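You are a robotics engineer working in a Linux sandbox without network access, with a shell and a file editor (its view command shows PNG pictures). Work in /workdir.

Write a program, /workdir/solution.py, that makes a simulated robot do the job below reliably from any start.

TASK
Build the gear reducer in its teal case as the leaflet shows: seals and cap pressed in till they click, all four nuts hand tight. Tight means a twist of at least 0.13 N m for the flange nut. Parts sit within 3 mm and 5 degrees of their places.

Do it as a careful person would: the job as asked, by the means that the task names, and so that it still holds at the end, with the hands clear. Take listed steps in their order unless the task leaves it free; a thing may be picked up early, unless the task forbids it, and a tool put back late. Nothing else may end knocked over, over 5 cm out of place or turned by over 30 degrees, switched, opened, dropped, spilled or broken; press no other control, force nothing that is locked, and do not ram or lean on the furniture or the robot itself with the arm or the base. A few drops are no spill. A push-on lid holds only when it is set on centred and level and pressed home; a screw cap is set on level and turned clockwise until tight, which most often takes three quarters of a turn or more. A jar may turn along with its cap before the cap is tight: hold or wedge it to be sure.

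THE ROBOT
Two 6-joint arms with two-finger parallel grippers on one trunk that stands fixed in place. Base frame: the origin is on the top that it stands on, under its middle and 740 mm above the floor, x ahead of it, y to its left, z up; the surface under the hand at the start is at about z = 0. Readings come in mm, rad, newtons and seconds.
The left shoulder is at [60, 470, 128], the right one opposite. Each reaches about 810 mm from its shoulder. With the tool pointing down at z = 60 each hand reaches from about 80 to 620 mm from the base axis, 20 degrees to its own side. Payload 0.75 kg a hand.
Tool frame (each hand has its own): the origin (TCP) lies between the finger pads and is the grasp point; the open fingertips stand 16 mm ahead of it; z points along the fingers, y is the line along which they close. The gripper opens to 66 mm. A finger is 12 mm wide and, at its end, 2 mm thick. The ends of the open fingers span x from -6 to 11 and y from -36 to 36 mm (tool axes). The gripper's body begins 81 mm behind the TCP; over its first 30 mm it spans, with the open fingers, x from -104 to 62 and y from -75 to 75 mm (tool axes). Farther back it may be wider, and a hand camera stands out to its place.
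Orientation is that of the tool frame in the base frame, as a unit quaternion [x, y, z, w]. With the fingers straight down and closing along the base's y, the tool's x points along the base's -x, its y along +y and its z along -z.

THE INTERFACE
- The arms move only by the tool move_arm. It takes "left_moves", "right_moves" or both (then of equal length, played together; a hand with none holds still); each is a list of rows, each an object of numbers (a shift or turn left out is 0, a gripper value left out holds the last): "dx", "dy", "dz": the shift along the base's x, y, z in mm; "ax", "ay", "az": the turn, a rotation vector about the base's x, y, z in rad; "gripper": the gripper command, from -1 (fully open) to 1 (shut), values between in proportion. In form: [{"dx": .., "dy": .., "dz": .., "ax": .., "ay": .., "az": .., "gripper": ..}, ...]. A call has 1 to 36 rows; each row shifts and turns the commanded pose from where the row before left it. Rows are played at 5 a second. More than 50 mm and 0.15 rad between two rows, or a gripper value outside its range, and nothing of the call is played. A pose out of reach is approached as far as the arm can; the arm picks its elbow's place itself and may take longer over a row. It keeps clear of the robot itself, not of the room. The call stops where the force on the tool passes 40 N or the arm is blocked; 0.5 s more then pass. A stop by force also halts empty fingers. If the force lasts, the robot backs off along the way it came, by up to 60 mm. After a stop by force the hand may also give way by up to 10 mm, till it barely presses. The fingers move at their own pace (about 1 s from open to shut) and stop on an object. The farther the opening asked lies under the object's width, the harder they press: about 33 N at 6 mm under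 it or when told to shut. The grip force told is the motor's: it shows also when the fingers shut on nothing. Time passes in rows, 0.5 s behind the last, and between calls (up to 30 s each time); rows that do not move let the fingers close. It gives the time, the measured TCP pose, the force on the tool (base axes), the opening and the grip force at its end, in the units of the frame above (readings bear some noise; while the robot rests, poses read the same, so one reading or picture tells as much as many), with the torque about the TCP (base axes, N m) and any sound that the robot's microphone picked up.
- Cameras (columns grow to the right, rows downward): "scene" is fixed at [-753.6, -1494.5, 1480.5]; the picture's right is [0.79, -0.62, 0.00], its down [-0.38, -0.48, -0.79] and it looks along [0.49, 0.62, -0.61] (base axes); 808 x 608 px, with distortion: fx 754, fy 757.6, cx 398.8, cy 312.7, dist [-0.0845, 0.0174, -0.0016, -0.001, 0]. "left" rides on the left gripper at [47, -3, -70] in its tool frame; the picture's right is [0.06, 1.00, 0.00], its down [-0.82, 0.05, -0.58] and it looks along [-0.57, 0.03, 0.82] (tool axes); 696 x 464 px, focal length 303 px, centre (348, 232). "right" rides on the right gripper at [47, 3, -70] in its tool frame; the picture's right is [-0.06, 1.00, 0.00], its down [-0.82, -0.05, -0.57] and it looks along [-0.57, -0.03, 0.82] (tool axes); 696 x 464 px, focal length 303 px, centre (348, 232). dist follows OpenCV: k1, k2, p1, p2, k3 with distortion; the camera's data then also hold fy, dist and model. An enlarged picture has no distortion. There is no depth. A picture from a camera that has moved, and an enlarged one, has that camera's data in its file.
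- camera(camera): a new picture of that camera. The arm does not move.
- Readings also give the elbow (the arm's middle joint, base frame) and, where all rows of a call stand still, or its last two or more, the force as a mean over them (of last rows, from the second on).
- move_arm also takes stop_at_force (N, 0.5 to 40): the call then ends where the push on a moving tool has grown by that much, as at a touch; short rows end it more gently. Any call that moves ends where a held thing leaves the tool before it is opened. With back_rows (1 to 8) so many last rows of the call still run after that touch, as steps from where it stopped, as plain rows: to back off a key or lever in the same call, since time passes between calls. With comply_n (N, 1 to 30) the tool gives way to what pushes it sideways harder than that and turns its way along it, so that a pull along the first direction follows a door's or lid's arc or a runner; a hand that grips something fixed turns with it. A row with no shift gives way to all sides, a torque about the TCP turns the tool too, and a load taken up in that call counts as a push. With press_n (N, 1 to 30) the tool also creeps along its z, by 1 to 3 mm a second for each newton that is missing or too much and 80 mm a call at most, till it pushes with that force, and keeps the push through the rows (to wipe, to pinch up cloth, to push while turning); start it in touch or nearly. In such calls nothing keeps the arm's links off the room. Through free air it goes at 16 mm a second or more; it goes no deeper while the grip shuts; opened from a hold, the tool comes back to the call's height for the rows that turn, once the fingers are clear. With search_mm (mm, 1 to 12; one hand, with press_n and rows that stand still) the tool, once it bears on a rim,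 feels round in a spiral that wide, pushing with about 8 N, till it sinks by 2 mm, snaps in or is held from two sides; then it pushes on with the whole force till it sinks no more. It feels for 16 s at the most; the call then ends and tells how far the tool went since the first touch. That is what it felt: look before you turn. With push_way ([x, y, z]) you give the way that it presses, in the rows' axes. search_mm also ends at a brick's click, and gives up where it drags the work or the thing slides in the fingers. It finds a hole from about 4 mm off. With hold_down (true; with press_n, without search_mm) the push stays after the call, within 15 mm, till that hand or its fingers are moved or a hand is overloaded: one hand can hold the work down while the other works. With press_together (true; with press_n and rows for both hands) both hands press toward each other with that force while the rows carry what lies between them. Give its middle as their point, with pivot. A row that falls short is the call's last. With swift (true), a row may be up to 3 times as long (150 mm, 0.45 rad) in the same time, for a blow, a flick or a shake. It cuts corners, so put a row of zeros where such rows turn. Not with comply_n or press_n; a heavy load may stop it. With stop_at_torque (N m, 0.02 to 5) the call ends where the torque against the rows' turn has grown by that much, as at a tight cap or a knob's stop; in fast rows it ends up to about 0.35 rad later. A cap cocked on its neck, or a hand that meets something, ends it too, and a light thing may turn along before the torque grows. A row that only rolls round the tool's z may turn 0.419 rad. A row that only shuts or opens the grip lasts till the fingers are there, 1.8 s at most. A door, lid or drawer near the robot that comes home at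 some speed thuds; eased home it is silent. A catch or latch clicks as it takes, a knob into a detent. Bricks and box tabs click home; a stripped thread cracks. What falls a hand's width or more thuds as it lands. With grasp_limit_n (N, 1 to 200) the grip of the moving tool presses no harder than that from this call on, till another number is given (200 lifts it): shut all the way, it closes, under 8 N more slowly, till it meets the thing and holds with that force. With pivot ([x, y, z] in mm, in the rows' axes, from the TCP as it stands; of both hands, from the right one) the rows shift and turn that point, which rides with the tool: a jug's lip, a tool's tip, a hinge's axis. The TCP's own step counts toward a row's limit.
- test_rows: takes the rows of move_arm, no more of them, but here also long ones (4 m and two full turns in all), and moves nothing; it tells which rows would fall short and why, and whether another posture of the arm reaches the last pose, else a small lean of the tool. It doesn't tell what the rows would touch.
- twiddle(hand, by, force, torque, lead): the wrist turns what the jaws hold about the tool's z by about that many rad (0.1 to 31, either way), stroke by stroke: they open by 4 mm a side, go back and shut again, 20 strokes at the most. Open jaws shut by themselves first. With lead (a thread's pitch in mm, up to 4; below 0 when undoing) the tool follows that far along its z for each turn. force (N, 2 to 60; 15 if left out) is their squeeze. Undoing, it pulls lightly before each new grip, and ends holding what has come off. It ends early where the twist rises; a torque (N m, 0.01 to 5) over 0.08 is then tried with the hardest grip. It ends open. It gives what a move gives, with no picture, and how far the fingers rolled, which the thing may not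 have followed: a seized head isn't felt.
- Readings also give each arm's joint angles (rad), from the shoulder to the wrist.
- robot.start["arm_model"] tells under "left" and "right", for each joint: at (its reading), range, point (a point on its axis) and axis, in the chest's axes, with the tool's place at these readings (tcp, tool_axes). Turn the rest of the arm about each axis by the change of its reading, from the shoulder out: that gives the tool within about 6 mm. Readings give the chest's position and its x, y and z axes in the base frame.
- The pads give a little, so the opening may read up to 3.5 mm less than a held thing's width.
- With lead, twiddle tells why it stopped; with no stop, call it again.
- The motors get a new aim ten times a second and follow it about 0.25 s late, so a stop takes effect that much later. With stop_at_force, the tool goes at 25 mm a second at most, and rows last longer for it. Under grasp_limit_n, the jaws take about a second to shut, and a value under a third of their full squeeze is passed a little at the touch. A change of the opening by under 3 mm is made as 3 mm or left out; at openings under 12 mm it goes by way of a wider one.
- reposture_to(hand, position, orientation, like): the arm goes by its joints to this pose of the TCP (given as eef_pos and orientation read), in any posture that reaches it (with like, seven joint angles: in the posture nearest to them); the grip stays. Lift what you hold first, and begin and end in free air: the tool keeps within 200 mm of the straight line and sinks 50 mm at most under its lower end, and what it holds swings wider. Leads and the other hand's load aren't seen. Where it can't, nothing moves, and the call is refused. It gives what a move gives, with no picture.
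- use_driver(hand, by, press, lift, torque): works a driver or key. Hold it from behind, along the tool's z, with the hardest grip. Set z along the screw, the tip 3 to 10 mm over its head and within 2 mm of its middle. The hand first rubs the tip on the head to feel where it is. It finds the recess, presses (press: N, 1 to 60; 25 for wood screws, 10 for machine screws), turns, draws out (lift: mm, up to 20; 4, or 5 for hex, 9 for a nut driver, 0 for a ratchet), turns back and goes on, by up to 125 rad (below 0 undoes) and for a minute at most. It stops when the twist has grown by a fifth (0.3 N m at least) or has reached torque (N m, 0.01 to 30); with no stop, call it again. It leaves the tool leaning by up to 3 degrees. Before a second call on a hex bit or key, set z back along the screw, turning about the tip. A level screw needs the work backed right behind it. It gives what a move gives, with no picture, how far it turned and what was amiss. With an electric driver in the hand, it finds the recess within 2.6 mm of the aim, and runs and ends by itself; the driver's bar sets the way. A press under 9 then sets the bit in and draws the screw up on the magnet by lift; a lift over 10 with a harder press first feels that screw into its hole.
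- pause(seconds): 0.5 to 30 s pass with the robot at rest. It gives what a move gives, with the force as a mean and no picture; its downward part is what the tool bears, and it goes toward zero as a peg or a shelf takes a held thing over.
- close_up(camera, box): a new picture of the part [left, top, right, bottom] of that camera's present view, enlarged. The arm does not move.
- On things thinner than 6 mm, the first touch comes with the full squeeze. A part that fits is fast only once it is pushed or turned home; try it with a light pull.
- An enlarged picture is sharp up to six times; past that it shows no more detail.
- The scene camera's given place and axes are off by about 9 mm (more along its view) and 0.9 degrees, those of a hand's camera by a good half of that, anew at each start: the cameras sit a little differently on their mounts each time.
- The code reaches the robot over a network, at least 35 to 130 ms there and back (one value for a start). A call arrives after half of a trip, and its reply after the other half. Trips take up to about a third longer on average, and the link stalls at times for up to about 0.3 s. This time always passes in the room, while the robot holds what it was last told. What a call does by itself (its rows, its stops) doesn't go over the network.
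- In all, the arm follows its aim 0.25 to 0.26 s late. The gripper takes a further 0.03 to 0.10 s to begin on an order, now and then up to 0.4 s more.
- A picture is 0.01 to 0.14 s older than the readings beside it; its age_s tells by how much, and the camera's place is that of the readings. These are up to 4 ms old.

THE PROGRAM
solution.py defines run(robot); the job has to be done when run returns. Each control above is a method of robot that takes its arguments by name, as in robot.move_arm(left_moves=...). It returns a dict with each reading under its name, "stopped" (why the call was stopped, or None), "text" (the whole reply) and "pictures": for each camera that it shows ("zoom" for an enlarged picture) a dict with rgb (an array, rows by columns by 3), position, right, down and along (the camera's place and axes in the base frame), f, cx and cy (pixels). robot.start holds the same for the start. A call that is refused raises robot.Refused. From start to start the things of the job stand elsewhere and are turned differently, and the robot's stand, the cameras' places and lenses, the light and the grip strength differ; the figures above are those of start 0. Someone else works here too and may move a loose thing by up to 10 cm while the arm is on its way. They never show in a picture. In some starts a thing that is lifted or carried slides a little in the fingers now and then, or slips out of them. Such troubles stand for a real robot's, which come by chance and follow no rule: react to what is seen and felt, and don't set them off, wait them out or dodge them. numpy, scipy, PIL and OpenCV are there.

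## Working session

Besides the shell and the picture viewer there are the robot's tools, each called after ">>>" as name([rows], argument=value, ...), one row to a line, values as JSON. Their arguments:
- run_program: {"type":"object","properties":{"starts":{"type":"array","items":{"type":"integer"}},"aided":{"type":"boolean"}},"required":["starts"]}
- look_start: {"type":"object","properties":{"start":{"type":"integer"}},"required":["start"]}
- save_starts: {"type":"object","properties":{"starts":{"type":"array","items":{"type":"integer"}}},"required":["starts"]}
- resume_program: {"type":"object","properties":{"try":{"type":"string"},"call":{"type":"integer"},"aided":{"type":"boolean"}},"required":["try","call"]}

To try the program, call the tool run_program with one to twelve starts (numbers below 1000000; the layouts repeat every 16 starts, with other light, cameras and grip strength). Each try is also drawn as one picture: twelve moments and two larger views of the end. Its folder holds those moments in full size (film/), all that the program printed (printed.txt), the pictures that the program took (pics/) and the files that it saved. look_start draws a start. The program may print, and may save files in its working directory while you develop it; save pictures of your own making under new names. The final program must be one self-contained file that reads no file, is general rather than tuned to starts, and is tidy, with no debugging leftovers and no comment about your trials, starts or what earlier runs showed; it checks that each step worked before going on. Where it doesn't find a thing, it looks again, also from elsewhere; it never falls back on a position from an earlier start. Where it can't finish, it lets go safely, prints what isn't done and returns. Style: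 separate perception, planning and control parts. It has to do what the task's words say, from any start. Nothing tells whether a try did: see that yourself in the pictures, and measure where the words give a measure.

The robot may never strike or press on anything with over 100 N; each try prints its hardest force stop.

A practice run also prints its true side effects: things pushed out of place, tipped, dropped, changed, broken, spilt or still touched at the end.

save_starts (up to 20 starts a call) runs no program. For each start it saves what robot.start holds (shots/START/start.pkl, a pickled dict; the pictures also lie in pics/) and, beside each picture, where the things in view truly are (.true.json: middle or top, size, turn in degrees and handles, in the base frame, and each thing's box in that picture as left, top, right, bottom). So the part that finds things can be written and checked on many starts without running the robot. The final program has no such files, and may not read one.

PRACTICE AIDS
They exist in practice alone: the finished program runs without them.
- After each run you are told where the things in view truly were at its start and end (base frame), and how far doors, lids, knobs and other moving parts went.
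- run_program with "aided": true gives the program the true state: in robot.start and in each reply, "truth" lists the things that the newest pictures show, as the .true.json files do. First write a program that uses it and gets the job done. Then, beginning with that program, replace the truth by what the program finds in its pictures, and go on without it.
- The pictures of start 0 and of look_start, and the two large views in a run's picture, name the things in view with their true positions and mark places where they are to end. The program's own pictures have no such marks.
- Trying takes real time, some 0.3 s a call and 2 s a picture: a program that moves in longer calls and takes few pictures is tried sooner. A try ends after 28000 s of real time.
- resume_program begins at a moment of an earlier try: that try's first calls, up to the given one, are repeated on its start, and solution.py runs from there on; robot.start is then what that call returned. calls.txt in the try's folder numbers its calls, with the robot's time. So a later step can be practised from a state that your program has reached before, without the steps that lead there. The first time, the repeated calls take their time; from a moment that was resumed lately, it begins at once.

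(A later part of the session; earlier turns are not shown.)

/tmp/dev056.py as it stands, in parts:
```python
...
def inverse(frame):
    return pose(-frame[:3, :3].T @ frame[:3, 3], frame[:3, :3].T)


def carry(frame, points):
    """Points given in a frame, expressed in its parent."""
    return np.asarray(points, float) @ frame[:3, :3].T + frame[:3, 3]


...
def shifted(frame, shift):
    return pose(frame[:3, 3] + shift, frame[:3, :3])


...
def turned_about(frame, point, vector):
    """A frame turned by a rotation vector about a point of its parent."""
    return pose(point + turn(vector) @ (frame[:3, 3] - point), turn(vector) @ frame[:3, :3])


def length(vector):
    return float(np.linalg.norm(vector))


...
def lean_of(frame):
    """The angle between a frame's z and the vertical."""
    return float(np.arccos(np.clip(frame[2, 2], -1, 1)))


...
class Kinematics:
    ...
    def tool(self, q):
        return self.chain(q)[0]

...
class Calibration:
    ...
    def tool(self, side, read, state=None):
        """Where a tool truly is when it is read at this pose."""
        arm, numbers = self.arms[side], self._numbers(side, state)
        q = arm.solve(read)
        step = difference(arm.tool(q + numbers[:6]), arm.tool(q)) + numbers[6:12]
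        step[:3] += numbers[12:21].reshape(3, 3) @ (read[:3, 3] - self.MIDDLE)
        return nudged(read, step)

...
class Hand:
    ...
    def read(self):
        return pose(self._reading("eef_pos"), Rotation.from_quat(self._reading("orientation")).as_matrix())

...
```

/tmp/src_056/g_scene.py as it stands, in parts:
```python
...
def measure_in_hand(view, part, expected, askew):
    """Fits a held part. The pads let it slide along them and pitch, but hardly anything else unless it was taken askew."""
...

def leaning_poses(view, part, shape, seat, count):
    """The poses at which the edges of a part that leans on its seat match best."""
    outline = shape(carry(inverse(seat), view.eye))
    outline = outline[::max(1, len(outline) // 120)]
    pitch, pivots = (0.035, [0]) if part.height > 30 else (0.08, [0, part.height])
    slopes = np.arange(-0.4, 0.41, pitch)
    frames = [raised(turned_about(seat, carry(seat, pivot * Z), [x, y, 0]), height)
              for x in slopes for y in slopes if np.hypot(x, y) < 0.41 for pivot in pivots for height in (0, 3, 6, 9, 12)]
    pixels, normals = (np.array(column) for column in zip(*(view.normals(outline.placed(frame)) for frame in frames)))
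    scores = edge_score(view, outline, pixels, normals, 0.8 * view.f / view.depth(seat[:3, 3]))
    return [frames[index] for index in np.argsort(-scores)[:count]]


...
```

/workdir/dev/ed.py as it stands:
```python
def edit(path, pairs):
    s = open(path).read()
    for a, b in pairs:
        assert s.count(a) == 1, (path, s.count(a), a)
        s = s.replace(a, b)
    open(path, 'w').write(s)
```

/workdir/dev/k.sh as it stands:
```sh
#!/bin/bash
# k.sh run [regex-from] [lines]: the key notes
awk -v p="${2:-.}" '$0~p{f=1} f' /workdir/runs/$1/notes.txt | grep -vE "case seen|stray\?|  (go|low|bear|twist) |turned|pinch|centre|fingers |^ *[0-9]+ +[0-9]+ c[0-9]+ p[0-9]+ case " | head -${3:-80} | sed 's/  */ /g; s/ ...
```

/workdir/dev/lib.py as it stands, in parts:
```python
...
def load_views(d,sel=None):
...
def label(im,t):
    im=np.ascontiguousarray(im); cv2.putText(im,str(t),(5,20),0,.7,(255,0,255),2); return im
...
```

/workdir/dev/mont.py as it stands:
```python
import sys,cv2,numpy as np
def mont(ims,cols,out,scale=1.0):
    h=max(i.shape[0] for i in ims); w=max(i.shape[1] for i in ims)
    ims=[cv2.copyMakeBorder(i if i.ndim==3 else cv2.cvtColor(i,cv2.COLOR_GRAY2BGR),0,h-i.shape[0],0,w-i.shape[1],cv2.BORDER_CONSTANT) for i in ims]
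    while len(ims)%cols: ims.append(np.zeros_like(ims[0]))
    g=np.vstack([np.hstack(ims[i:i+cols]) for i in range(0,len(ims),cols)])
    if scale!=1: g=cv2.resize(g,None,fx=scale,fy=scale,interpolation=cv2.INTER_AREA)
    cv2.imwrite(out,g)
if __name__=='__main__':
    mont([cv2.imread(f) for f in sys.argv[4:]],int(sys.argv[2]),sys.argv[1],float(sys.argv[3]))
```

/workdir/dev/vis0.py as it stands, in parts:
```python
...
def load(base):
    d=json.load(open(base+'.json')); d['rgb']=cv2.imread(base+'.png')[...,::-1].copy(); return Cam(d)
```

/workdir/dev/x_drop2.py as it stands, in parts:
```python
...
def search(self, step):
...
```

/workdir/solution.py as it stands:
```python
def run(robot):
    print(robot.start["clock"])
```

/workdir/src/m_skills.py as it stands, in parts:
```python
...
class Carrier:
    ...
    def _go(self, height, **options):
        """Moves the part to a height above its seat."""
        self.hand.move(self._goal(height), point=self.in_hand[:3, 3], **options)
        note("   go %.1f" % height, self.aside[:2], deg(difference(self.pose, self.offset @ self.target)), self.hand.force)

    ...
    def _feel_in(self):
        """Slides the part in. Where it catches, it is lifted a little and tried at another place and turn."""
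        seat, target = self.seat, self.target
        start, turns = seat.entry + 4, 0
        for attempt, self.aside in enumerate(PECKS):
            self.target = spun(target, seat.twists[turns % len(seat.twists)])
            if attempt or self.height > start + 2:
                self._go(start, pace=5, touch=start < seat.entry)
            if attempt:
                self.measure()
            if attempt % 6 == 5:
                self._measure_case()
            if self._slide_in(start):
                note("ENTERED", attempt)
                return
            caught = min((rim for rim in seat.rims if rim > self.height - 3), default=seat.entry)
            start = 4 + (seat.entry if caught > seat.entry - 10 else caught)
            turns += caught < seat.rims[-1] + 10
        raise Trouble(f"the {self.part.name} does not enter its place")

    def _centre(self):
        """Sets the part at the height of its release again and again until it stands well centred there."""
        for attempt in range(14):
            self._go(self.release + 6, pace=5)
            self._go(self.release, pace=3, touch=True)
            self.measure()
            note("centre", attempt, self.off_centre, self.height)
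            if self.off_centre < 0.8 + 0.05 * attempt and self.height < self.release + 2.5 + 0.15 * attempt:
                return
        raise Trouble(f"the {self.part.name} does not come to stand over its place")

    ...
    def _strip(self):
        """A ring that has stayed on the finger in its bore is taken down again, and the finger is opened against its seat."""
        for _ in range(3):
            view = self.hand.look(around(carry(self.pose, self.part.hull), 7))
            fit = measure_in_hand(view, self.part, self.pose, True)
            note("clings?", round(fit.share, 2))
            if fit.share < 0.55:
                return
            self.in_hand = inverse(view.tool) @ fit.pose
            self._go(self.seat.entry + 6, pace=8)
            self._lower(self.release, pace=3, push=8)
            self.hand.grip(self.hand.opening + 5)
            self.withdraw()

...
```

>>> resume_program(try="056_start1018", call=468)

```text
start 1018: the program ran to its end; ended at 645 s after 0 calls; force stops 0; side effects: red gasket is still touched; picture: runs/057_start1018/film.png
truly, at the start (base frame, mm): small ball bearing middle [302.0, -362.0, 6.0], turned -40.0 degrees; small ball bearing middle [174.0, 53.0, 6.0], turned -71.0 degrees; large ball bearing middle [376.0, -296.0, 6.0], turned 154.0 degrees; small ball bearing middle [470.0, 136.0, 6.0], turned 164.0 degrees; small ball bearing middle [81.0, -101.0, 6.0], turned -52.0 degrees; large ball bearing middle [470.0, -79.0, 6.0], turned -20.0 degrees; hollow output shaft middle [555.0, -256.0, 44.0], turned -179.0 degrees; input pinion shaft middle [218.0, -83.0, 52.0], turned 158.0 degrees; layshaft gear middle [506.0, -370.0, 34.0], turned -10.0 degrees; bronze output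 wheel middle [127.0, 208.0, 13.0], turned 16.0 degrees; spacer sleeve middle [274.0, 250.0, 8.0], turned 170.0 degrees; green gasket middle [255.0, 394.0, 11.0], turned -90.0 degrees; gear case cover middle [425.0, 301.0, 12.0], turned -90.0 degrees; small oil seal middle [173.0, -161.0, 4.0], turned -116.0 degrees; blind cap middle [323.0, -149.0, 4.0], turned -161.0 degrees; large oil seal middle [89.0, -292.0, 4.0], turned -65.0 degrees
truly, at the end (base frame, mm): small ball bearing middle [302.0, -362.0, 6.0], turned -40.0 degrees; small ball bearing middle [470.0, 136.0, 6.0], turned 164.0 degrees; small ball bearing middle [360.0, 86.0, 23.0], turned 174.0 degrees; large ball bearing middle [470.0, -79.0, 6.0], turned -20.0 degrees; hollow output shaft middle [360.0, -20.0, 62.0], turned -139.0 degrees; input pinion shaft middle [360.0, 86.0, 70.0], turned -173.0 degrees; layshaft gear middle [360.0, 38.0, 52.0], turned 39.0 degrees; bronze output wheel middle [360.0, -20.0, 45.0], turned -139.0 degrees; spacer sleeve middle [360.0, -20.0, 66.0], turned 159.0 degrees; green gasket middle [362.0, 25.0, 113.0], turned -90.0 degrees; gear case cover middle [425.0, 301.0, 12.0], turned -90.0 degrees; small oil seal middle [173.0, -161.0, 4.0], turned -116.0 degrees; blind cap middle [323.0, -149.0, 4.0], turned -161.0 degrees; large oil seal middle [89.0, -292.0, 4.0], turned -65.0 degrees; flange nut middle [261.0, 160.0, 6.0], turned -179.0 degrees; flange nut middle [248.0, 50.0, 6.0], turned 1.0 degrees
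645.1
```

View /workdir/pics/a.png

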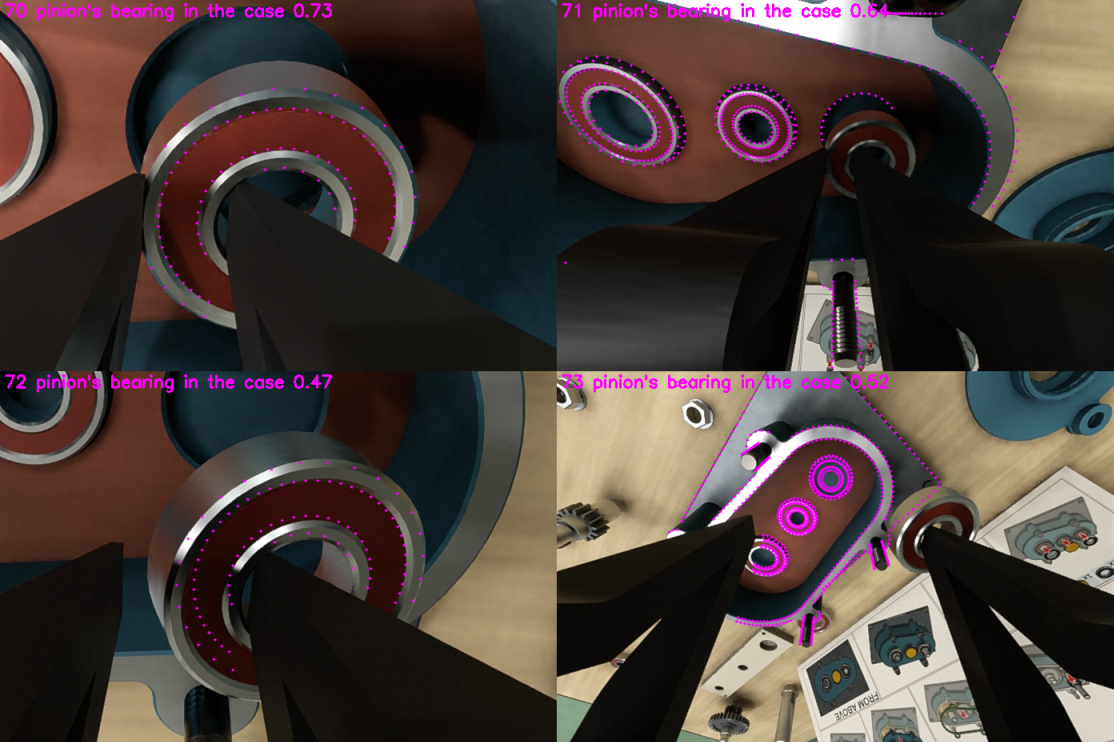

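```bash
cd /workdir; cp /tmp/dev056.py solution.py; cat > dev/t_cling.py <<'EOF'
exec(open('/workdir/dev/lib.py').read())
import re,os
L=[]
for d in sorted(os.listdir('/workdir/runs')):
    if d[:3] not in ('048','050','051','056'): continue
    K={}
    for l in open(f'/workdir/runs/{d}/notes.txt'):
        m=re.search(r' p(\d+) clings\? ([0-9.]+)',l)
        if m: K[int(m.group(1))]=float(m.group(2))
    if not K: continue
    F={}
    with open(f'/workdir/runs/{d}/fits.pkl','rb') as f:
        while True:
            try: n,name,matched,share,T,pts=pickle.load(f)
            except EOFError: break
            if n in K: F.setdefault(n,[]).append((name,T))
    for v in load_views(d,lambda e:e['n'] in K):
        L.append((K[v.e['n']],d,v.e['n'],v.e['tag'],v))
L.sort(key=lambda e:-e[0])
pickle.dump([(s,d,n,t) for s,d,n,t,v in L],open('/tmp/cling.pkl','wb'))
mont([label(v.rgb[...,::-1],f'{d[1:3]}_{d[-2:]} {n} {s}') for s,d,n,t,v in L[:20]],5,'/workdir/pics/a.png',.45)
EOF
rm -f pics/a.png; python dev/t_cling.py
```

```text
(no output)
```

View /workdir/pics/a.png

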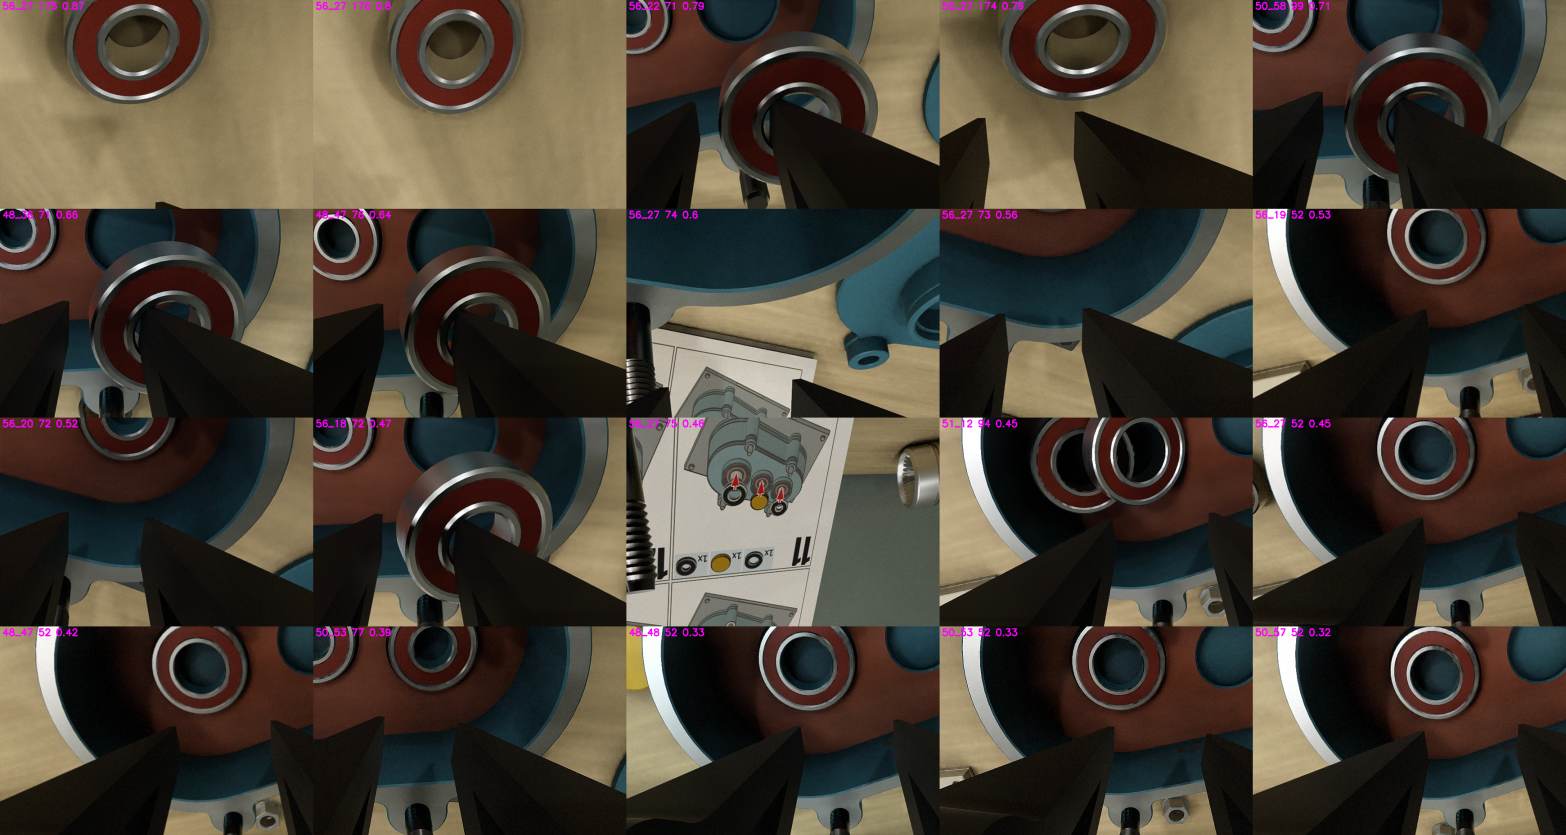

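```bash
cd /workdir; sed -n 1,69p src/d_shapes.py | grep -n -i "finger\|PAD\|TIP" ; dev/k.sh 056_start1027 "CHECKPOINT pinion's bearing in the case" 26 170; grep -B8 -A3 "force" runs/056_start1027/notes.txt | cut -c1-170 | head -40
```

```text
50:# A finger in the tool's frame, with y counted from its pad: the corners of its tip and of its root.
51:TIP, PAD = 16.0, 3.0
52:FINGER = np.array([[8.3, 0, TIP], [-1.7, 0, TIP], [8.3, 1.57, TIP], [-15.7, 3.94, -20], [13.6, 22.3, -20]])
55:def finger_outline(opening):
58:        near, far, back, far_root, near_root = (FINGER + opening / 2 * Y) * (1, side, 1)
66:def finger_hulls(opening):
67:    """Corners of the two fingers as far back as the camera sees them."""
68:    corners = np.vstack([FINGER, [[-1.7, 1.6, TIP], [11, 0, -45], [17, 40, -50], [-24, 4, -45], [-26, 42, -50]]])
c136 p63 CHECKPOINT pinion's bearing in the case 136
c136 p63 PLAN small bearing [ 342.47 -355.23 -0.84] right 6 [ 8. 0. 20. 30.] 21 True
c139 p64 sight small bearing 0.77 [-1.19 -0.02 0.83 0.02 -0.06 -0. ]
c142 p65 sight small bearing 0.91 [-0.31 -0.32 0.93 0.04 -0.07 0. ]
c145 p65 STALLED [ 1.24 1.22 2.82 0.31 -0.31 0.21]
c148 p66 sight small bearing 0.89 [ 0.38 0.16 0.1 0.01 -0.02 0. ]
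c153 p66 STALLED [ 0.96 1.17 2.32 0.44 -0.38 0.1 ]
c156 p67 sight small bearing 0.88 [-0.72 -0.32 0.07 0.01 -0.03 -0. ]
c160 p67 at grasp [ 0.19 0.53 0.16 0.38 -0.59 -0.12]
c161 p67 gripped 11.7 12.917151540799107
c163 p68 in hand 0.94 81 [-1.62 0.15 0.58 -0.11 -0.3 0.28] [-0.44 0.1 0.4 0.19 0.65 -0.21]
c165 p69 in hand 0.82 68 [-0.31 0.11 0.28 -0.06 -0.63 0.05] [-0.74 0.21 0.67 0.12 0.02 -0.16]
c168 p71 in hand 0.83 68 [ 0.04 -0.41 0.34 0.01 -0.46 0.05] [-0.7 -0.21 1.01 0.13 -0.44 -0.1 ]
c172 p72 ENTERED 0
c175 p73 clings? 0.56
c181 p74 clings? 0.6
c183 p74 >> the force on the tool passed its limit at 42 N (the readings are from after the stop) 
c186 p75 clings? 0.46
c191 p77 INSPECT small bearing 0.74 111 [ 0.27 -0.21 -1.38 -2.19 0.76 -0. ]
c191 p77 CHECKPOINT hollow shaft 191
c191 p77 PLAN hollow shaft [ 310.52 -121.22 -0.86] right 0.0 [ 0. 0. 50. 50.] 40 True
c195 p78 sight hollow shaft 0.77 [0.57 0.89 1.42 0.06 0.05 0.01]
c198 p79 sight hollow shaft 0.83 [-0.03 -0.08 0.5 0.04 -0.04 0. ]
c205 p79 at grasp [ 0.45 -1.24 0.51 0.64 -0.21 -0.16]
c206 p79 gripped 24.0 24.5
c208 p80 in hand 0.86 126 [-0.27 1.19 -0.26 -0.81 -0.32 -0.01] [-0.58 0.89 -1.27 -0.56 0.3 -0.27]
 556  224 c171 p72    go 10.9 [0. 0.] [ 0.05 -1.66  8.04 -0.66  0.38  0.15] [-3.1 -4.9 -0.8]
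 557  225 c172 p72    low 3.4 [0. 0.] [ 0.82  0.84  2.66 -0.23 -0.34  0.22] [ 5.2  6.3 -1.5] -2.9
 557  225 c172 p72 ENTERED 0
 561  229 c175 p73 clings? 0.56
 563  232 c176 p73    go 12.9 [0. 0.] [ 0.85 -5.02 14.6  -0.19 -1.11  0.26] [ 2.2  4.1 -0.7]
 564  236 c178 p73    low 3.0 [0. 0.] [ 5.71 -1.91  6.28  2.14 -0.87 -0.72] [ 2.7 -0.2  9.7] 8.3
 567  239 c181 p74 clings? 0.6
 569  243 c182 p74    go 12.9 [0. 0.] [10.08  8.18 53.06  4.94 -4.19 -0.85] [-2.4 -2.1 20.3]
 570  246 c183 p74   >> stopped in row 14 (right hand): the force on the tool passed its limit at 42 N (the readings are from after the stop); the commanded pose is now t
 570  246 c183 p74    low 3.0 [0. 0.] [ 8.6   7.87 51.41  5.61 -2.6  -0.82] [-1.1 -1.   0.8] -19.5
 573  249 c186 p75 clings? 0.46
 577  258 c190 p76 case seen 0.82 661 [ 0.05 -0.46  0.63 -0.18 -0.05  0.05]
```

```bash
cd /workdir; cat src/h_plan.py; sed -n 25,69p src/d_shapes.py
```

```text
# ======================================================================================
# PLANNING: tool poses and reach
# ======================================================================================

SIDES = {"left": 1, "right": -1}


def tool_axes(facing, lean=0.0):
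    """A tool that points down, its camera looking towards 'facing' and its tip leaning that way."""
    return turn(facing * Z) @ turn(-lean * Y) @ TOOL_DOWN


def elbow_room(arm, tool):
    """How far an elbow may still swing out to the left, where the wall is."""
    q = arm.solve(tool)
    elbow = arm.shoulder[1] + arm.upper * np.sin(q[1] + arm.crook) * np.sin(q[0])
    return abs(arm.shoulder[1]) + 30 - elbow


def reachable(arm, tool, spare=20.0):
    """Whether an arm takes a pose with length to spare, inside its ranges, clear of its shoulder and with its elbow in."""
    if arm.stretch(tool) < spare:
        return False
    q = arm.solve(tool)
    in_range = (q > arm.low + 0.15).all() and (q < arm.high - 0.15).all() and abs(q[3]) < 1.2 and q[4] > 0.25
    body = carry(tool, [0, 0, -95]) - arm.shoulder
    apart = body[2] > 85 or length(body[:2]) > (168 if abs(q[5]) < 0.2 else 202)
    barred = any(length(difference(tool, other) / (25, 25, 70, 0.3, 0.3, 0.3)) < 1 for other in arm.barred)
    return in_range and apart and not barred and elbow_room(arm, tool) > 0


def within_reach(arm, tool, spare=14.0, point=(0, 0, 0)):
    """A tool swung about one of its points as far as the arm's reach, its wrist and its elbow ask."""
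    axis = np.cross(radial(heading(tool[:3, 3] - arm.shoulder)), Z)
    for _ in range(90):
        outward = arm.stretch(tool) < spare or arm.solve(tool)[4] > arm.high[4] - 0.12
        way = 1 if outward else -1 if elbow_room(arm, tool) < -5 else 0
        if not way:
            break
        tool = turned_about(tool, carry(tool, point), way * rad(0.5) * axis)
    return tool


def viewpoint(hand, target, distance, swing=0.0, lean=0.0):
    """A tool pose from which the camera sees a target clear of the fingers."""
    mount = hand.calibration.mount(hand.camera)
    local = mount[:3, 3] + distance * np.array([-np.sin(rad(17)), 0, np.cos(rad(17))])
    outward = heading(target - hand.arm.shoulder)
    axes = tool_axes(outward + swing, lean)
    for _ in range(30):
        if hand.arm.stretch(pose(target - axes @ local, axes)) >= 20:
            break
        axes = turn(rad(2) * np.cross(radial(outward), Z)) @ axes
    return pose(target - axes @ local, axes)


# ======================================================================================
# PLANNING: grasps
# ======================================================================================

LEANS = rad([0] + [side * lean for lean in (4, 8, 12, 16, 20, 24, 28, 32, 36, 40, 45, 50) for side in (1, -1)])
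STEEP_LEANS = rad([side * lean for lean in range(55, 116, 5) for side in (1, -1)])
ROLLS = rad([0, 5, -5, 10, -10, 15, -15])
FACINGS = rad(np.arange(0, 360, 10))
AMPLE = 8 * np.log(12)          # the merit of a pose with room all round
AWKWARD = 15.0                  # the merit of a move below which a way round by the table is looked for
RELAY_TOLL, ROLL_TOLL = 6.0, 20.0


def box_points(low, high, pitch):
    points = box_grid(low, high, pitch)
    return points[((points == low) | (points == high)).any(1)]


def finger_points():
    """Points on a finger, with y counted from its pad."""
    layers = []
    for z in np.r_[TIP:-30:-4, -35:-73:-6]:
        low, high, back = (np.interp(-z, [-TIP, 20, 45, 56], edge)
                           for edge in ([-2.5, -16, -25, -19], [8.5, 17, 26, 19], [2, 22, 27, 27]))
        layers.append(box_points((low, 0, z), (high, back, z), 6 if z > -30 else 9))
    return np.unique(np.vstack(layers), axis=0)


FINGER_POINTS = finger_points()
BODY_POINTS = np.vstack([box_points((-19, -76, -97), (19, 76, -73), 8), box_points((-34, -70, -97), (26, 70, -88), 10),
                         box_points((20, -13, -95), (62, 13, -68), 8), box_points((-112, -23, -130), (-45, 23, -88), 9),
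                         box_points((-45, -32, -230), (25, 32, -100), 25)])


@cache
def hand_points(opening):
    return np.vstack([(FINGER_POINTS + opening / 2 * Y) * (1, side, 1) for side in (1, -1)] + [BODY_POINTS])


def grasp_pose(grip, facing, lean, roll=0.0):
    """The tool's pose in the frame of the part that it grips. A roll puts one pad higher than the other."""
    axes, depth = turn(roll * radial(facing)) @ tool_axes(facing, lean), (grip.high - grip.low) / 2
    corner = depth * np.cos(lean) + 5.5 * abs(np.sin(lean))
    middle = np.r_[grip.centre, grip.low + max(depth, corner - 1)] + grip.aside * radial(facing + np.pi / 2)
    return pose(middle - axes @ [PAD, 0, TIP - depth], axes)


@dataclass
class Seat:
    """Where a part is to go."""
    pose: np.ndarray
    rims: tuple = ()            # the heights above it at which the part may catch on its way down
    release: float = 0.0        # the fingers get no farther than this above it
    keyed: bool = False         # whether the part's turn about its axis matters
    hosts: tuple = ()           # things that the fingertips may touch
    twists: tuple = (0.0,)      # turns to try where it catches
    by_eye: bool = False        # whether the part is centred by eye and let fall, not felt in

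    @property
    def entry(self):
        return max(self.rims + (self.release,))


@dataclass
class Hold:
    """How a hand takes a part to a seat: the tool's facing in the part's frame at the pick and at the seat."""
    item: Item
    seat: Seat
    side: str
    grip: Grip
    slant: tuple                # the tool's lean and roll on the part
    taken: float
    set_down: float
    merit: float

    @property
    def grasp(self):
        return grasp_pose(self.grip, self.taken, *self.slant)


def lean_toll(lean):
    return 10 * abs(lean) + 6 * lean ** 2


def rate_tool(arm, tool, rise, points, clearance):
    """The merit of working at a tool pose that is reached from so far above."""
    if not (reachable(arm, tool, 9) and reachable(arm, raised(tool, rise), 5)):
        return -np.inf
    points = carry(tool, points)
    room = clearance(points)
    if room < 1.0 or points[:, 2].min() < -1.0:
        return -np.inf
    return (8 * np.log(room) - 0.003 * max(0.0, 50 - arm.stretch(tool)) ** 2 - 0.8 * arm.solve(tool)[5] ** 2
            - lean_toll(np.pi - lean_of(tool)))


def best_of(holds):
    return max(filter(None, holds), key=lambda hold: hold.merit, default=None)


class MovePlanner:
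    """Finds ways to move one part."""

    def __init__(self, bench, arms, item):
        self.bench, self.arms, self.item = bench, arms, item
        self.clearance, self.rated = bench.clearance([item]), {}
        self.lies = bool(item.part.tumbles) and not item.upright
        self.grips = item.part.grips if item.upright else [grip for grip in [*item.part.grips, *item.part.side_grips] if not grip.aside]
        if not bench.on_table(item):
            self.grips = self.grips + [replace(grip, room=3.0, toll=grip.toll + 10) for grip in self.grips]

    def _facings(self, grip):
        if not self.item.upright:
            return heading(self.item.pose[2, :3]) + rad([half + roll for half in (0, 180) for roll in range(-32, 33, 8)])
        return np.array(grip.facings) if grip.facings else FACINGS

    def _slants(self, grip, rolls):
        """The leans and rolls at which a grip can be used, the least awkward first, each with its toll."""
        if self.item.upright:
            slants = [(2 * lean_toll(np.hypot(lean, roll)) + ROLL_TOLL * abs(roll), (lean, roll)) for lean in LEANS for roll in rolls]
            return sorted(slants)
        fingers = hand_points(grip.width + 3)
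        return [(0.0, (lean, 0.0)) for lean in np.r_[LEANS, STEEP_LEANS]
                if self.item.part.distance(carry(grasp_pose(grip, 0, lean), fingers)).min() > 0.3]

    def _picks(self, side, grip, slant):
        """The merit of picking the part up, for each facing."""
        if (side, grip, slant) not in self.rated:
            arm, fingers = self.arms[side], hand_points(grip.width + 2 * grip.room)
            strain = 0.015 * self.item.part.heavy * max(0.0, length((self.item.place - arm.shoulder)[:2]) - 590) ** 2
            self.rated[side, grip, slant] = np.array([
                rate_tool(arm, self.item.pose @ grasp_pose(grip, facing, *slant), 25, fingers, self.clearance) - strain
                for facing in self._facings(grip)])
        return self.rated[side, grip, slant]

    def direct(self, seat, rolls=(0.0,)):
        """The best way for one hand to take the part to a seat, or None."""
        clearance, best = self.bench.clearance([self.item, *seat.hosts]), None
        for grip in self.grips:
            fingers, takes = hand_points(grip.width + 3), self._facings(grip)
            sets = takes if seat.keyed else FACINGS
            for toll, slant in self._slants(grip, rolls):
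                for side, arm in self.arms.items():
                    bar = -np.inf if best is None else best.merit + grip.toll
                    if 2 * AMPLE - toll <= bar or self._picks(side, grip, slant).max() + AMPLE <= bar:
                        continue
                    picked = self._picks(side, grip, slant) - ROLL_TOLL * abs(slant[1])
                    placed = np.array([rate_tool(arm, raised(seat.pose, seat.release) @ grasp_pose(grip, facing, *slant),
                                                 seat.entry - seat.release + 10, fingers, clearance) for facing in sets])
                    take, put = ((picked + placed).argmax(),) * 2 if seat.keyed else (picked.argmax(), placed.argmax())
                    if picked[take] + placed[put] > bar:
                        best = Hold(self.item, seat, side, grip, slant, takes[take], sets[put], picked[take] + placed[put] - grip.toll)
        return best

    def _rests(self, keyed):
        """Poses on bare table between the arms. A shaft that has fallen over is laid down with the same side up."""
        item, spots = self.item, []
        rest = np.eye(4)
        if self.lies:
            rest = spun(item.part.resting(item.part.tumbles[0], heading(item.pose[:3, 2])), np.pi - heading(item.pose[2, :3]))
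            rest = shifted(rest, -Item(item.part, rest).middle * (1, 1, 0))
        between = np.array([250.0, 0.5 * item.place[1], 0])
        for place in sorted(self.bench.free_spots(item), key=lambda place: length(place - between)):
            if all(length(place - spot) > 55 for spot in spots) and len(spots) < 16:
                spots.append(place)
                for spin in rad(np.arange(0, 360, 45) if keyed else [0]):
                    yield pose(place, turn(spin * Z)) @ rest

    def by_relay(self, seat):
        """The best way to put the part on a spot of the table from which it can be taken to a seat, or None."""
        keyed, holds = seat.keyed or self.lies, []
        for rest in self._rests(keyed):
            hold = self.direct(Seat(rest, release=-1.0, keyed=keyed), (0.0,) if keyed else ROLLS)
            onward = hold and MovePlanner(self.bench, self.arms, Item(self.item.part, rest)).direct(seat)
            if onward:
                hold.merit += onward.merit - 2 * AMPLE - RELAY_TOLL
                holds.append(hold)
            if len(holds) >= (8 if keyed else 3):
                break
        return best_of(holds)


def plan_move(bench, arms, items, seat):
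    """The next move that brings one of some like parts to a seat or nearer to it, or None."""
    planners = [MovePlanner(bench, arms, item) for item in items]
    best = best_of(planner.direct(seat) for planner in planners)
    if best is None or best.merit < AWKWARD:
        best = best_of([best] + [planner.by_relay(seat) for planner in planners])
    return best


def plan_press(bench, arms, item, spans, avoid=None):
    """A hand, its pose and its opening for pressing on a part's top with both fingertips, or None.

    The fingers keep away from the closing line of the pose 'avoid' where they can.
    """
    clearance, best, best_merit = bench.clearance([item]), None, -np.inf
    for span in spans:
        points, grip = hand_points(span), Grip(span, item.part.height, item.part.height)
        for lean in LEANS[abs(LEANS) < 0.45]:
            if best_merit > AMPLE - 4 * lean_toll(lean):
                break
            for side, arm in arms.items():
                for facing in FACINGS:
                    tool = item.pose @ grasp_pose(grip, facing, lean)
                    merit = rate_tool(arm, tool, 20, points, clearance) - 3 * lean_toll(lean)
                    merit -= 0 if avoid is None else 6 * abs(avoid[:3, 1] @ tool[:3, 1])
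                    if merit > best_merit:
                        best, best_merit = (side, tool, span), merit
    return best


def plan_strokes(arms, foot):
    """The hand, its lean and the half angle of its strokes for turning a nut that stands at this point, or None."""
    for lean, half in rad([(0, 120), (0, 90)] + [(lean, 60) for lean in range(0, 14, 2)] + [(lean, 30) for lean in range(0, 32, 2)]):
        for side, arm in sorted(arms.items(), key=lambda entry: length(foot - entry[1].shoulder)):
            facings = heading(foot - arm.shoulder) + np.array([-half, 0, half + 0.2])
            if all(reachable(arm, pose(foot) @ grasp_pose(NUT.grips[0], facing, lean), 10) for facing in facings):
                return side, lean, half
    return None

def plate_outline(eye):
    pieces = []
    for start, end in zip(PLATE, np.roll(PLATE, -1, 0)):
        outward, count = np.cross(unit(end - start), Z), int(length(end - start) / 6)
        foot = segment(start, end, outward, BRIGHTER, count // 2)
        pieces += [segment(start + PLATE_TOP * Z, end + PLATE_TOP * Z, outward, WARMER, count), foot[foot.faces(eye, 0.25)]]
    return Outline.join(pieces)


def rim_outline():
    outside = OUTSIDE.outline(RIM, LESS_RED)
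    pieces = [INSIDE.outline(RIM, REDDER), outside[from_studs(outside.points) > 18]]
    for stud in STUDS:
        outward = 0 if stud[0] > 0 else np.pi
        pieces.append(arc(11.12, RIM, LESS_RED, 8, stud, (outward - 1.4, outward + 1.4)))
    return Outline.join(pieces)


def empty_case(eye):
    pockets = [arc(radius, FLOOR, REDDER, 36, (0, y)) for y, radius in POCKETS.items()]
    outline = Outline.join(pockets + [rim_outline(), plate_outline(eye)])
    return outline[in_sight(outline.points, eye, in_case_wall)]


# A finger in the tool's frame, with y counted from its pad: the corners of its tip and of its root.
TIP, PAD = 16.0, 3.0
FINGER = np.array([[8.3, 0, TIP], [-1.7, 0, TIP], [8.3, 1.57, TIP], [-15.7, 3.94, -20], [13.6, 22.3, -20]])


def finger_outline(opening):
    pieces = []
    for side in (1, -1):
        near, far, back, far_root, near_root = (FINGER + opening / 2 * Y) * (1, side, 1)
        pieces += [segment(near, far, -side * Y, BRIGHTER, 14),
                   segment(far + 0.05 * (far_root - far), far_root, -side * Y, BRIGHTER, 20),
                   segment(back + 0.03 * (near_root - back), back + 0.6 * (near_root - back), X + Z, BRIGHTER, 20),
                   segment(near + 0.5 * side * Y, near + 1.3 * side * Y, X + Z, BRIGHTER, 3)]
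    return Outline.join(pieces)


def finger_hulls(opening):
    """Corners of the two fingers as far back as the camera sees them."""
    corners = np.vstack([FINGER, [[-1.7, 1.6, TIP], [11, 0, -45], [17, 40, -50], [-24, 4, -45], [-26, 42, -50]]])
    return [(corners + opening / 2 * Y) * (1, side, 1) for side in (1, -1)]
```

```bash
cd /workdir; python - <<'EOF'
exec(open('/workdir/dev/ed.py').read())
edit('src/g_scene.py',[
('''def leaning_poses(''','''def measure_clinging(view, part, held):
    """The pose of a ring that has stayed on the finger in its bore since it was held at a pose, or None."""
    side = np.sign(carry(inverse(view.tool), held[:3, 3])[1])
    tip, bore = carry(view.tool, [PAD, side * (view.opening / 2 + 1), TIP]), part.pieces[0].inner
    centred = shifted(held, (tip - held[:3, 3]) * (1, 1, 0))
    best = None
    for roll in rad([0, 14, -14]):
        fit = measure_in_hand(view, part, turned_about(centred, tip, roll * view.tool[:3, 0]), True)
        inside = carry(inverse(fit.pose), tip)
        if fit.share > 0.5 and fit.matched > 35 and length(inside[:2]) < bore and -3 < inside[2] < part.height + 2:
            best = max(best or fit, fit, key=lambda fit: fit.merit)
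        note("clings?", round(fit.share, 2), fit.matched, inside, round(np.degrees(lean_of(fit.pose))))
    return best and best.pose


def leaning_poses('''),
])
edit('src/m_skills.py',[
('''            fit = measure_in_hand(view, self.part, self.pose, True)
            note("clings?", round(fit.share, 2))
            if fit.share < 0.55:
                return
            self.in_hand = inverse(view.tool) @ fit.pose
''','''            clinging = measure_clinging(view, self.part, self.pose)
            if clinging is None:
                return
            self.in_hand = inverse(view.tool) @ clinging
'''),
('''            self._go(self.release + 6, pace=5)
            self._go(self.release, pace=3, touch=True)
''','''            if attempt:
                self._go(self.release + 10, pace=5)
            self._go(self.release + 5, pace=4)
            if self.height > self.release + 2.5:
                self._go(self.release + 0.5, pace=3, touch=True)
'''),
])
EOF
cat > dev/t_cling2.py <<'EOF'
exec(open('/workdir/dev/lib.py').read())
import re,os
P={v.name: v for v in list(globals().values()) if isinstance(v, Part)}
log=[]
def note(*a): log.append(a[1:])
for d in sorted(os.listdir('/workdir/runs')):
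    if d[:3] not in sys.argv[1:]: continue
    K={}; last=None
    for l in open(f'/workdir/runs/{d}/notes.txt'):
        m=re.search(r' p(\d+) in hand ([0-9.]+) (\d+)',l)
        if m: last=(int(m.group(1)),int(m.group(3)))
        m=re.search(r' p(\d+) clings\? ([0-9.]+)',l)
        if m: K[int(m.group(1))]=(float(m.group(2)),last)
    if not K: continue
    want={v[1] for v in K.values()}; F={}
    with open(f'/workdir/runs/{d}/fits.pkl','rb') as f:
        while True:
            try: n,name,matched,share,T,pts=pickle.load(f)
            except EOFError: break
            if (n,matched) in want: F[n]=(name,T)
    V={v.e['n']:v for v in load_views(d,lambda e:e['n'] in K or e['n'] in F)}
    for n,(s,(m,_)) in K.items():
        name,T=F[m]; part=P.get(name) or (SMALL_SEAL if 'small' in V[n].e['tag'] else LARGE_SEAL); log.clear(); t=time.time()
        r=measure_clinging(V[n],part,V[n].tool@inverse(V[m].tool)@T)
        if r is not None or s>.5 or max(e[0] for e in log)>.5: print(d[1:3],d[-2:],n,part.name,s,r is not None,[(float(e[0]),e[1],e[2].round().tolist(),e[3]) for e in log],round(time.time()-t,1))
EOF
timeout 550 python dev/t_cling2.py 048 050 051 056
```

```text
48 36 71 small bearing 0.66 True [(0.78, 68, [-5.0, -0.0, 8.0], 3), (0.58, 52, [-3.0, -1.0, 3.0], 10), (0.57, 50, [-5.0, 1.0, 9.0], 34)] 0.5
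48 46 52 large bearing 0.21 False [(0.35, 15, [1.0, 4.0, 9.0], 32), (0.2, 25, [10.0, -4.0, 24.0], 15), (0.55, 11, [4.0, -1.0, 10.0], 35)] 0.6
48 47 76 small bearing 0.64 True [(0.69, 62, [-3.0, 3.0, 9.0], 5), (0.78, 70, [-4.0, 3.0, 9.0], 10), (0.53, 48, [-3.0, 3.0, 10.0], 33)] 0.3
48 48 52 large bearing 0.33 False [(0.35, 33, [-4.0, 2.0, 9.0], 23), (0.41, 24, [-0.0, 3.0, 9.0], 33), (0.62, 15, [1.0, 3.0, 10.0], 34)] 0.6
48 48 71 small bearing 0.22 False [(0.65, 20, [5.0, 6.0, 12.0], 20), (0.5, 8, [2.0, 1.0, 7.0], 32), (0.59, 13, [5.0, 8.0, 10.0], 26)] 0.6
48 50 52 large bearing 0.29 False [(0.3, 34, [7.0, 8.0, 12.0], 15), (0.47, 14, [4.0, -10.0, 11.0], 34), (0.57, 13, [4.0, -2.0, 13.0], 33)] 0.6
48 50 71 small bearing 0.26 False [(0.55, 11, [-6.0, 4.0, 9.0], 28), (0.62, 10, [-1.0, 3.0, 10.0], 29), (0.5, 9, [0.0, 2.0, 8.0], 33)] 0.6
48 51 183 small bearing 0.08 False [(0.86, 109, [3.0, 1.0, 36.0], 1), (0.38, 44, [8.0, 6.0, 32.0], 10), (0.27, 34, [1.0, 6.0, 32.0], 11)] 0.5
48 56 71 small bearing 0.13 False [(0.54, 14, [-4.0, 5.0, 14.0], 21), (0.56, 14, [-5.0, 5.0, 16.0], 24), (0.37, 7, [-5.0, 3.0, 7.0], 24)] 0.6
50 38 52 large bearing 0.23 False [(0.4, 21, [2.0, -1.0, 7.0], 31), (0.22, 24, [1.0, -0.0, 6.0], 14), (0.62, 15, [3.0, -2.0, 10.0], 36)] 0.6
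50 38 99 small bearing 0.19 False [(0.58, 19, [4.0, 3.0, 16.0], 31), (0.55, 12, [5.0, -1.0, 16.0], 33), (0.33, 10, [5.0, 3.0, 14.0], 33)] 0.6
50 55 71 small bearing 0.12 False [(0.44, 7, [-1.0, 2.0, 9.0], 30), (0.45, 9, [-6.0, 4.0, 13.0], 27), (0.82, 9, [-1.0, 2.0, 8.0], 34)] 0.6
50 57 52 large bearing 0.32 False [(0.32, 38, [6.0, 6.0, 9.0], 23), (0.32, 37, [5.0, 5.0, 13.0], 17), (0.56, 19, [1.0, 2.0, 9.0], 33)] 0.6
50 58 99 small bearing 0.71 True [(0.85, 74, [-5.0, 2.0, 9.0], 2), (0.59, 51, [-5.0, 2.0, 5.0], 11), (0.62, 53, [-6.0, 1.0, 6.0], 12)] 0.3
50 59 52 large bearing 0.16 False [(0.37, 16, [3.0, 0.0, 8.0], 31), (0.17, 21, [8.0, -3.0, 25.0], 16), (0.58, 14, [3.0, 1.0, 10.0], 35)] 0.6
50 67 52 large bearing 0.18 False [(0.33, 14, [8.0, -2.0, 6.0], 31), (0.36, 16, [3.0, -1.0, 5.0], 33), (0.59, 17, [2.0, 0.0, 8.0], 34)] 0.6
50 67 238 small bearing 0.13 False [(0.74, 98, [4.0, 0.0, 38.0], 1), (0.29, 40, [9.0, 2.0, 32.0], 12), (0.26, 37, [0.0, 4.0, 32.0], 14)] 0.5
51 08 52 large bearing 0.29 False [(0.28, 24, [-4.0, 1.0, 12.0], 24), (0.21, 26, [3.0, 7.0, 16.0], 21), (0.6, 15, [0.0, 2.0, 14.0], 34)] 0.7
51 14 52 large bearing 0.29 False [(0.28, 22, [2.0, 0.0, 9.0], 24), (0.34, 13, [4.0, -8.0, 8.0], 33), (0.52, 12, [4.0, -0.0, 11.0], 34)] 0.6
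51 15 52 large bearing 0.21 False [(0.19, 21, [-0.0, -0.0, 6.0], 0), (0.32, 17, [4.0, -3.0, 7.0], 34), (0.54, 15, [2.0, 1.0, 10.0], 35)] 0.6
51 15 71 small bearing 0.14 False [(0.69, 11, [-2.0, 6.0, 8.0], 27), (0.38, 6, [-2.0, 5.0, 10.0], 31), (0.43, 10, [3.0, 3.0, 15.0], 33)] 0.6
56 16 71 small bearing 0.2 False [(0.45, 15, [-4.0, -6.0, 15.0], 30), (0.52, 11, [0.0, -2.0, 6.0], 34), (0.18, 19, [-1.0, -4.0, 6.0], 13)] 0.6
56 17 52 large bearing 0.25 False [(0.34, 18, [3.0, 2.0, 11.0], 31), (0.32, 19, [8.0, -1.0, 10.0], 32), (0.56, 14, [2.0, 3.0, 14.0], 35)] 0.7
56 18 72 small bearing 0.47 True [(0.46, 43, [-6.0, 3.0, 16.0], 6), (0.77, 72, [-5.0, 1.0, 10.0], 13), (0.4, 33, [-6.0, 1.0, 6.0], 15)] 0.5
56 19 52 large bearing 0.53 False [(0.4, 46, [1.0, 10.0, 12.0], 16), (0.34, 40, [5.0, 5.0, 15.0], 16), (0.56, 14, [4.0, 1.0, 13.0], 33)] 0.7
56 19 71 small bearing 0.26 False [(0.36, 19, [-1.0, -3.0, 10.0], 30), (0.52, 17, [3.0, -3.0, 12.0], 33), (0.3, 31, [-1.0, -6.0, 12.0], 21)] 0.7
56 20 72 small bearing 0.52 False [(0.59, 16, [-4.0, -5.0, 18.0], 31), (0.52, 14, [4.0, -4.0, 18.0], 34), (0.6, 15, [-2.0, -5.0, 18.0], 36)] 0.7
56 22 52 large bearing 0.31 False [(0.32, 14, [3.0, 1.0, 11.0], 30), (0.18, 21, [2.0, 7.0, 15.0], 21), (0.57, 13, [3.0, 2.0, 12.0], 35)] 0.7
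56 22 71 small bearing 0.79 True [(0.8, 71, [3.0, -4.0, 7.0], 7), (0.61, 53, [3.0, -3.0, 4.0], 8), (0.65, 56, [5.0, -4.0, 5.0], 15)] 0.3
56 24 52 large bearing 0.23 False [(0.28, 15, [0.0, 3.0, 10.0], 31), (0.18, 20, [5.0, 2.0, 5.0], 34), (0.53, 18, [0.0, 3.0, 13.0], 34)] 0.7
56 25 52 large bearing 0.32 False [(0.51, 22, [3.0, 1.0, 11.0], 30), (0.36, 27, [3.0, -1.0, 8.0], 26), (0.67, 24, [3.0, 3.0, 13.0], 33)] 0.7
56 26 52 large bearing 0.22 False [(0.26, 31, [7.0, 3.0, 20.0], 3), (0.29, 22, [1.0, -2.0, 7.0], 28), (0.65, 15, [2.0, -2.0, 10.0], 34)] 0.7
56 27 52 large bearing 0.45 False [(0.34, 29, [0.0, 2.0, 9.0], 24), (0.35, 29, [0.0, 1.0, 8.0], 26), (0.7, 16, [1.0, 3.0, 11.0], 35)] 0.7
56 27 73 small bearing 0.56 False [(0.35, 42, [-0.0, 4.0, 24.0], 5), (0.28, 33, [5.0, 4.0, 17.0], 13), (0.58, 14, [2.0, 5.0, 15.0], 30)] 0.7
56 27 74 small bearing 0.6 False [(0.43, 12, [4.0, 10.0, 15.0], 4), (0.5, 7, [5.0, 5.0, 9.0], 12), (0.41, 7, [3.0, 11.0, 7.0], 17)] 0.7
56 27 174 small bearing 0.79 False [(0.82, 103, [4.0, 1.0, 32.0], 1), (0.31, 38, [8.0, 3.0, 27.0], 14), (0.28, 36, [1.0, 5.0, 28.0], 12)] 0.5
56 27 175 small bearing 0.87 False [(0.03, 4, [-2.0, 6.0, 23.0], 2), (0.05, 6, [4.0, 2.0, 25.0], 13), (0.05, 8, [-4.0, 7.0, 31.0], 12)] 0.5
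56 27 176 small bearing 0.8 False [(0.0, 0, [0.0, 0.0, 8.0], 3), (0.0, 0, [0.0, 0.0, 8.0], 13), (0.0, 0, [0.0, 0.0, 8.0], 12)] 0.0
```

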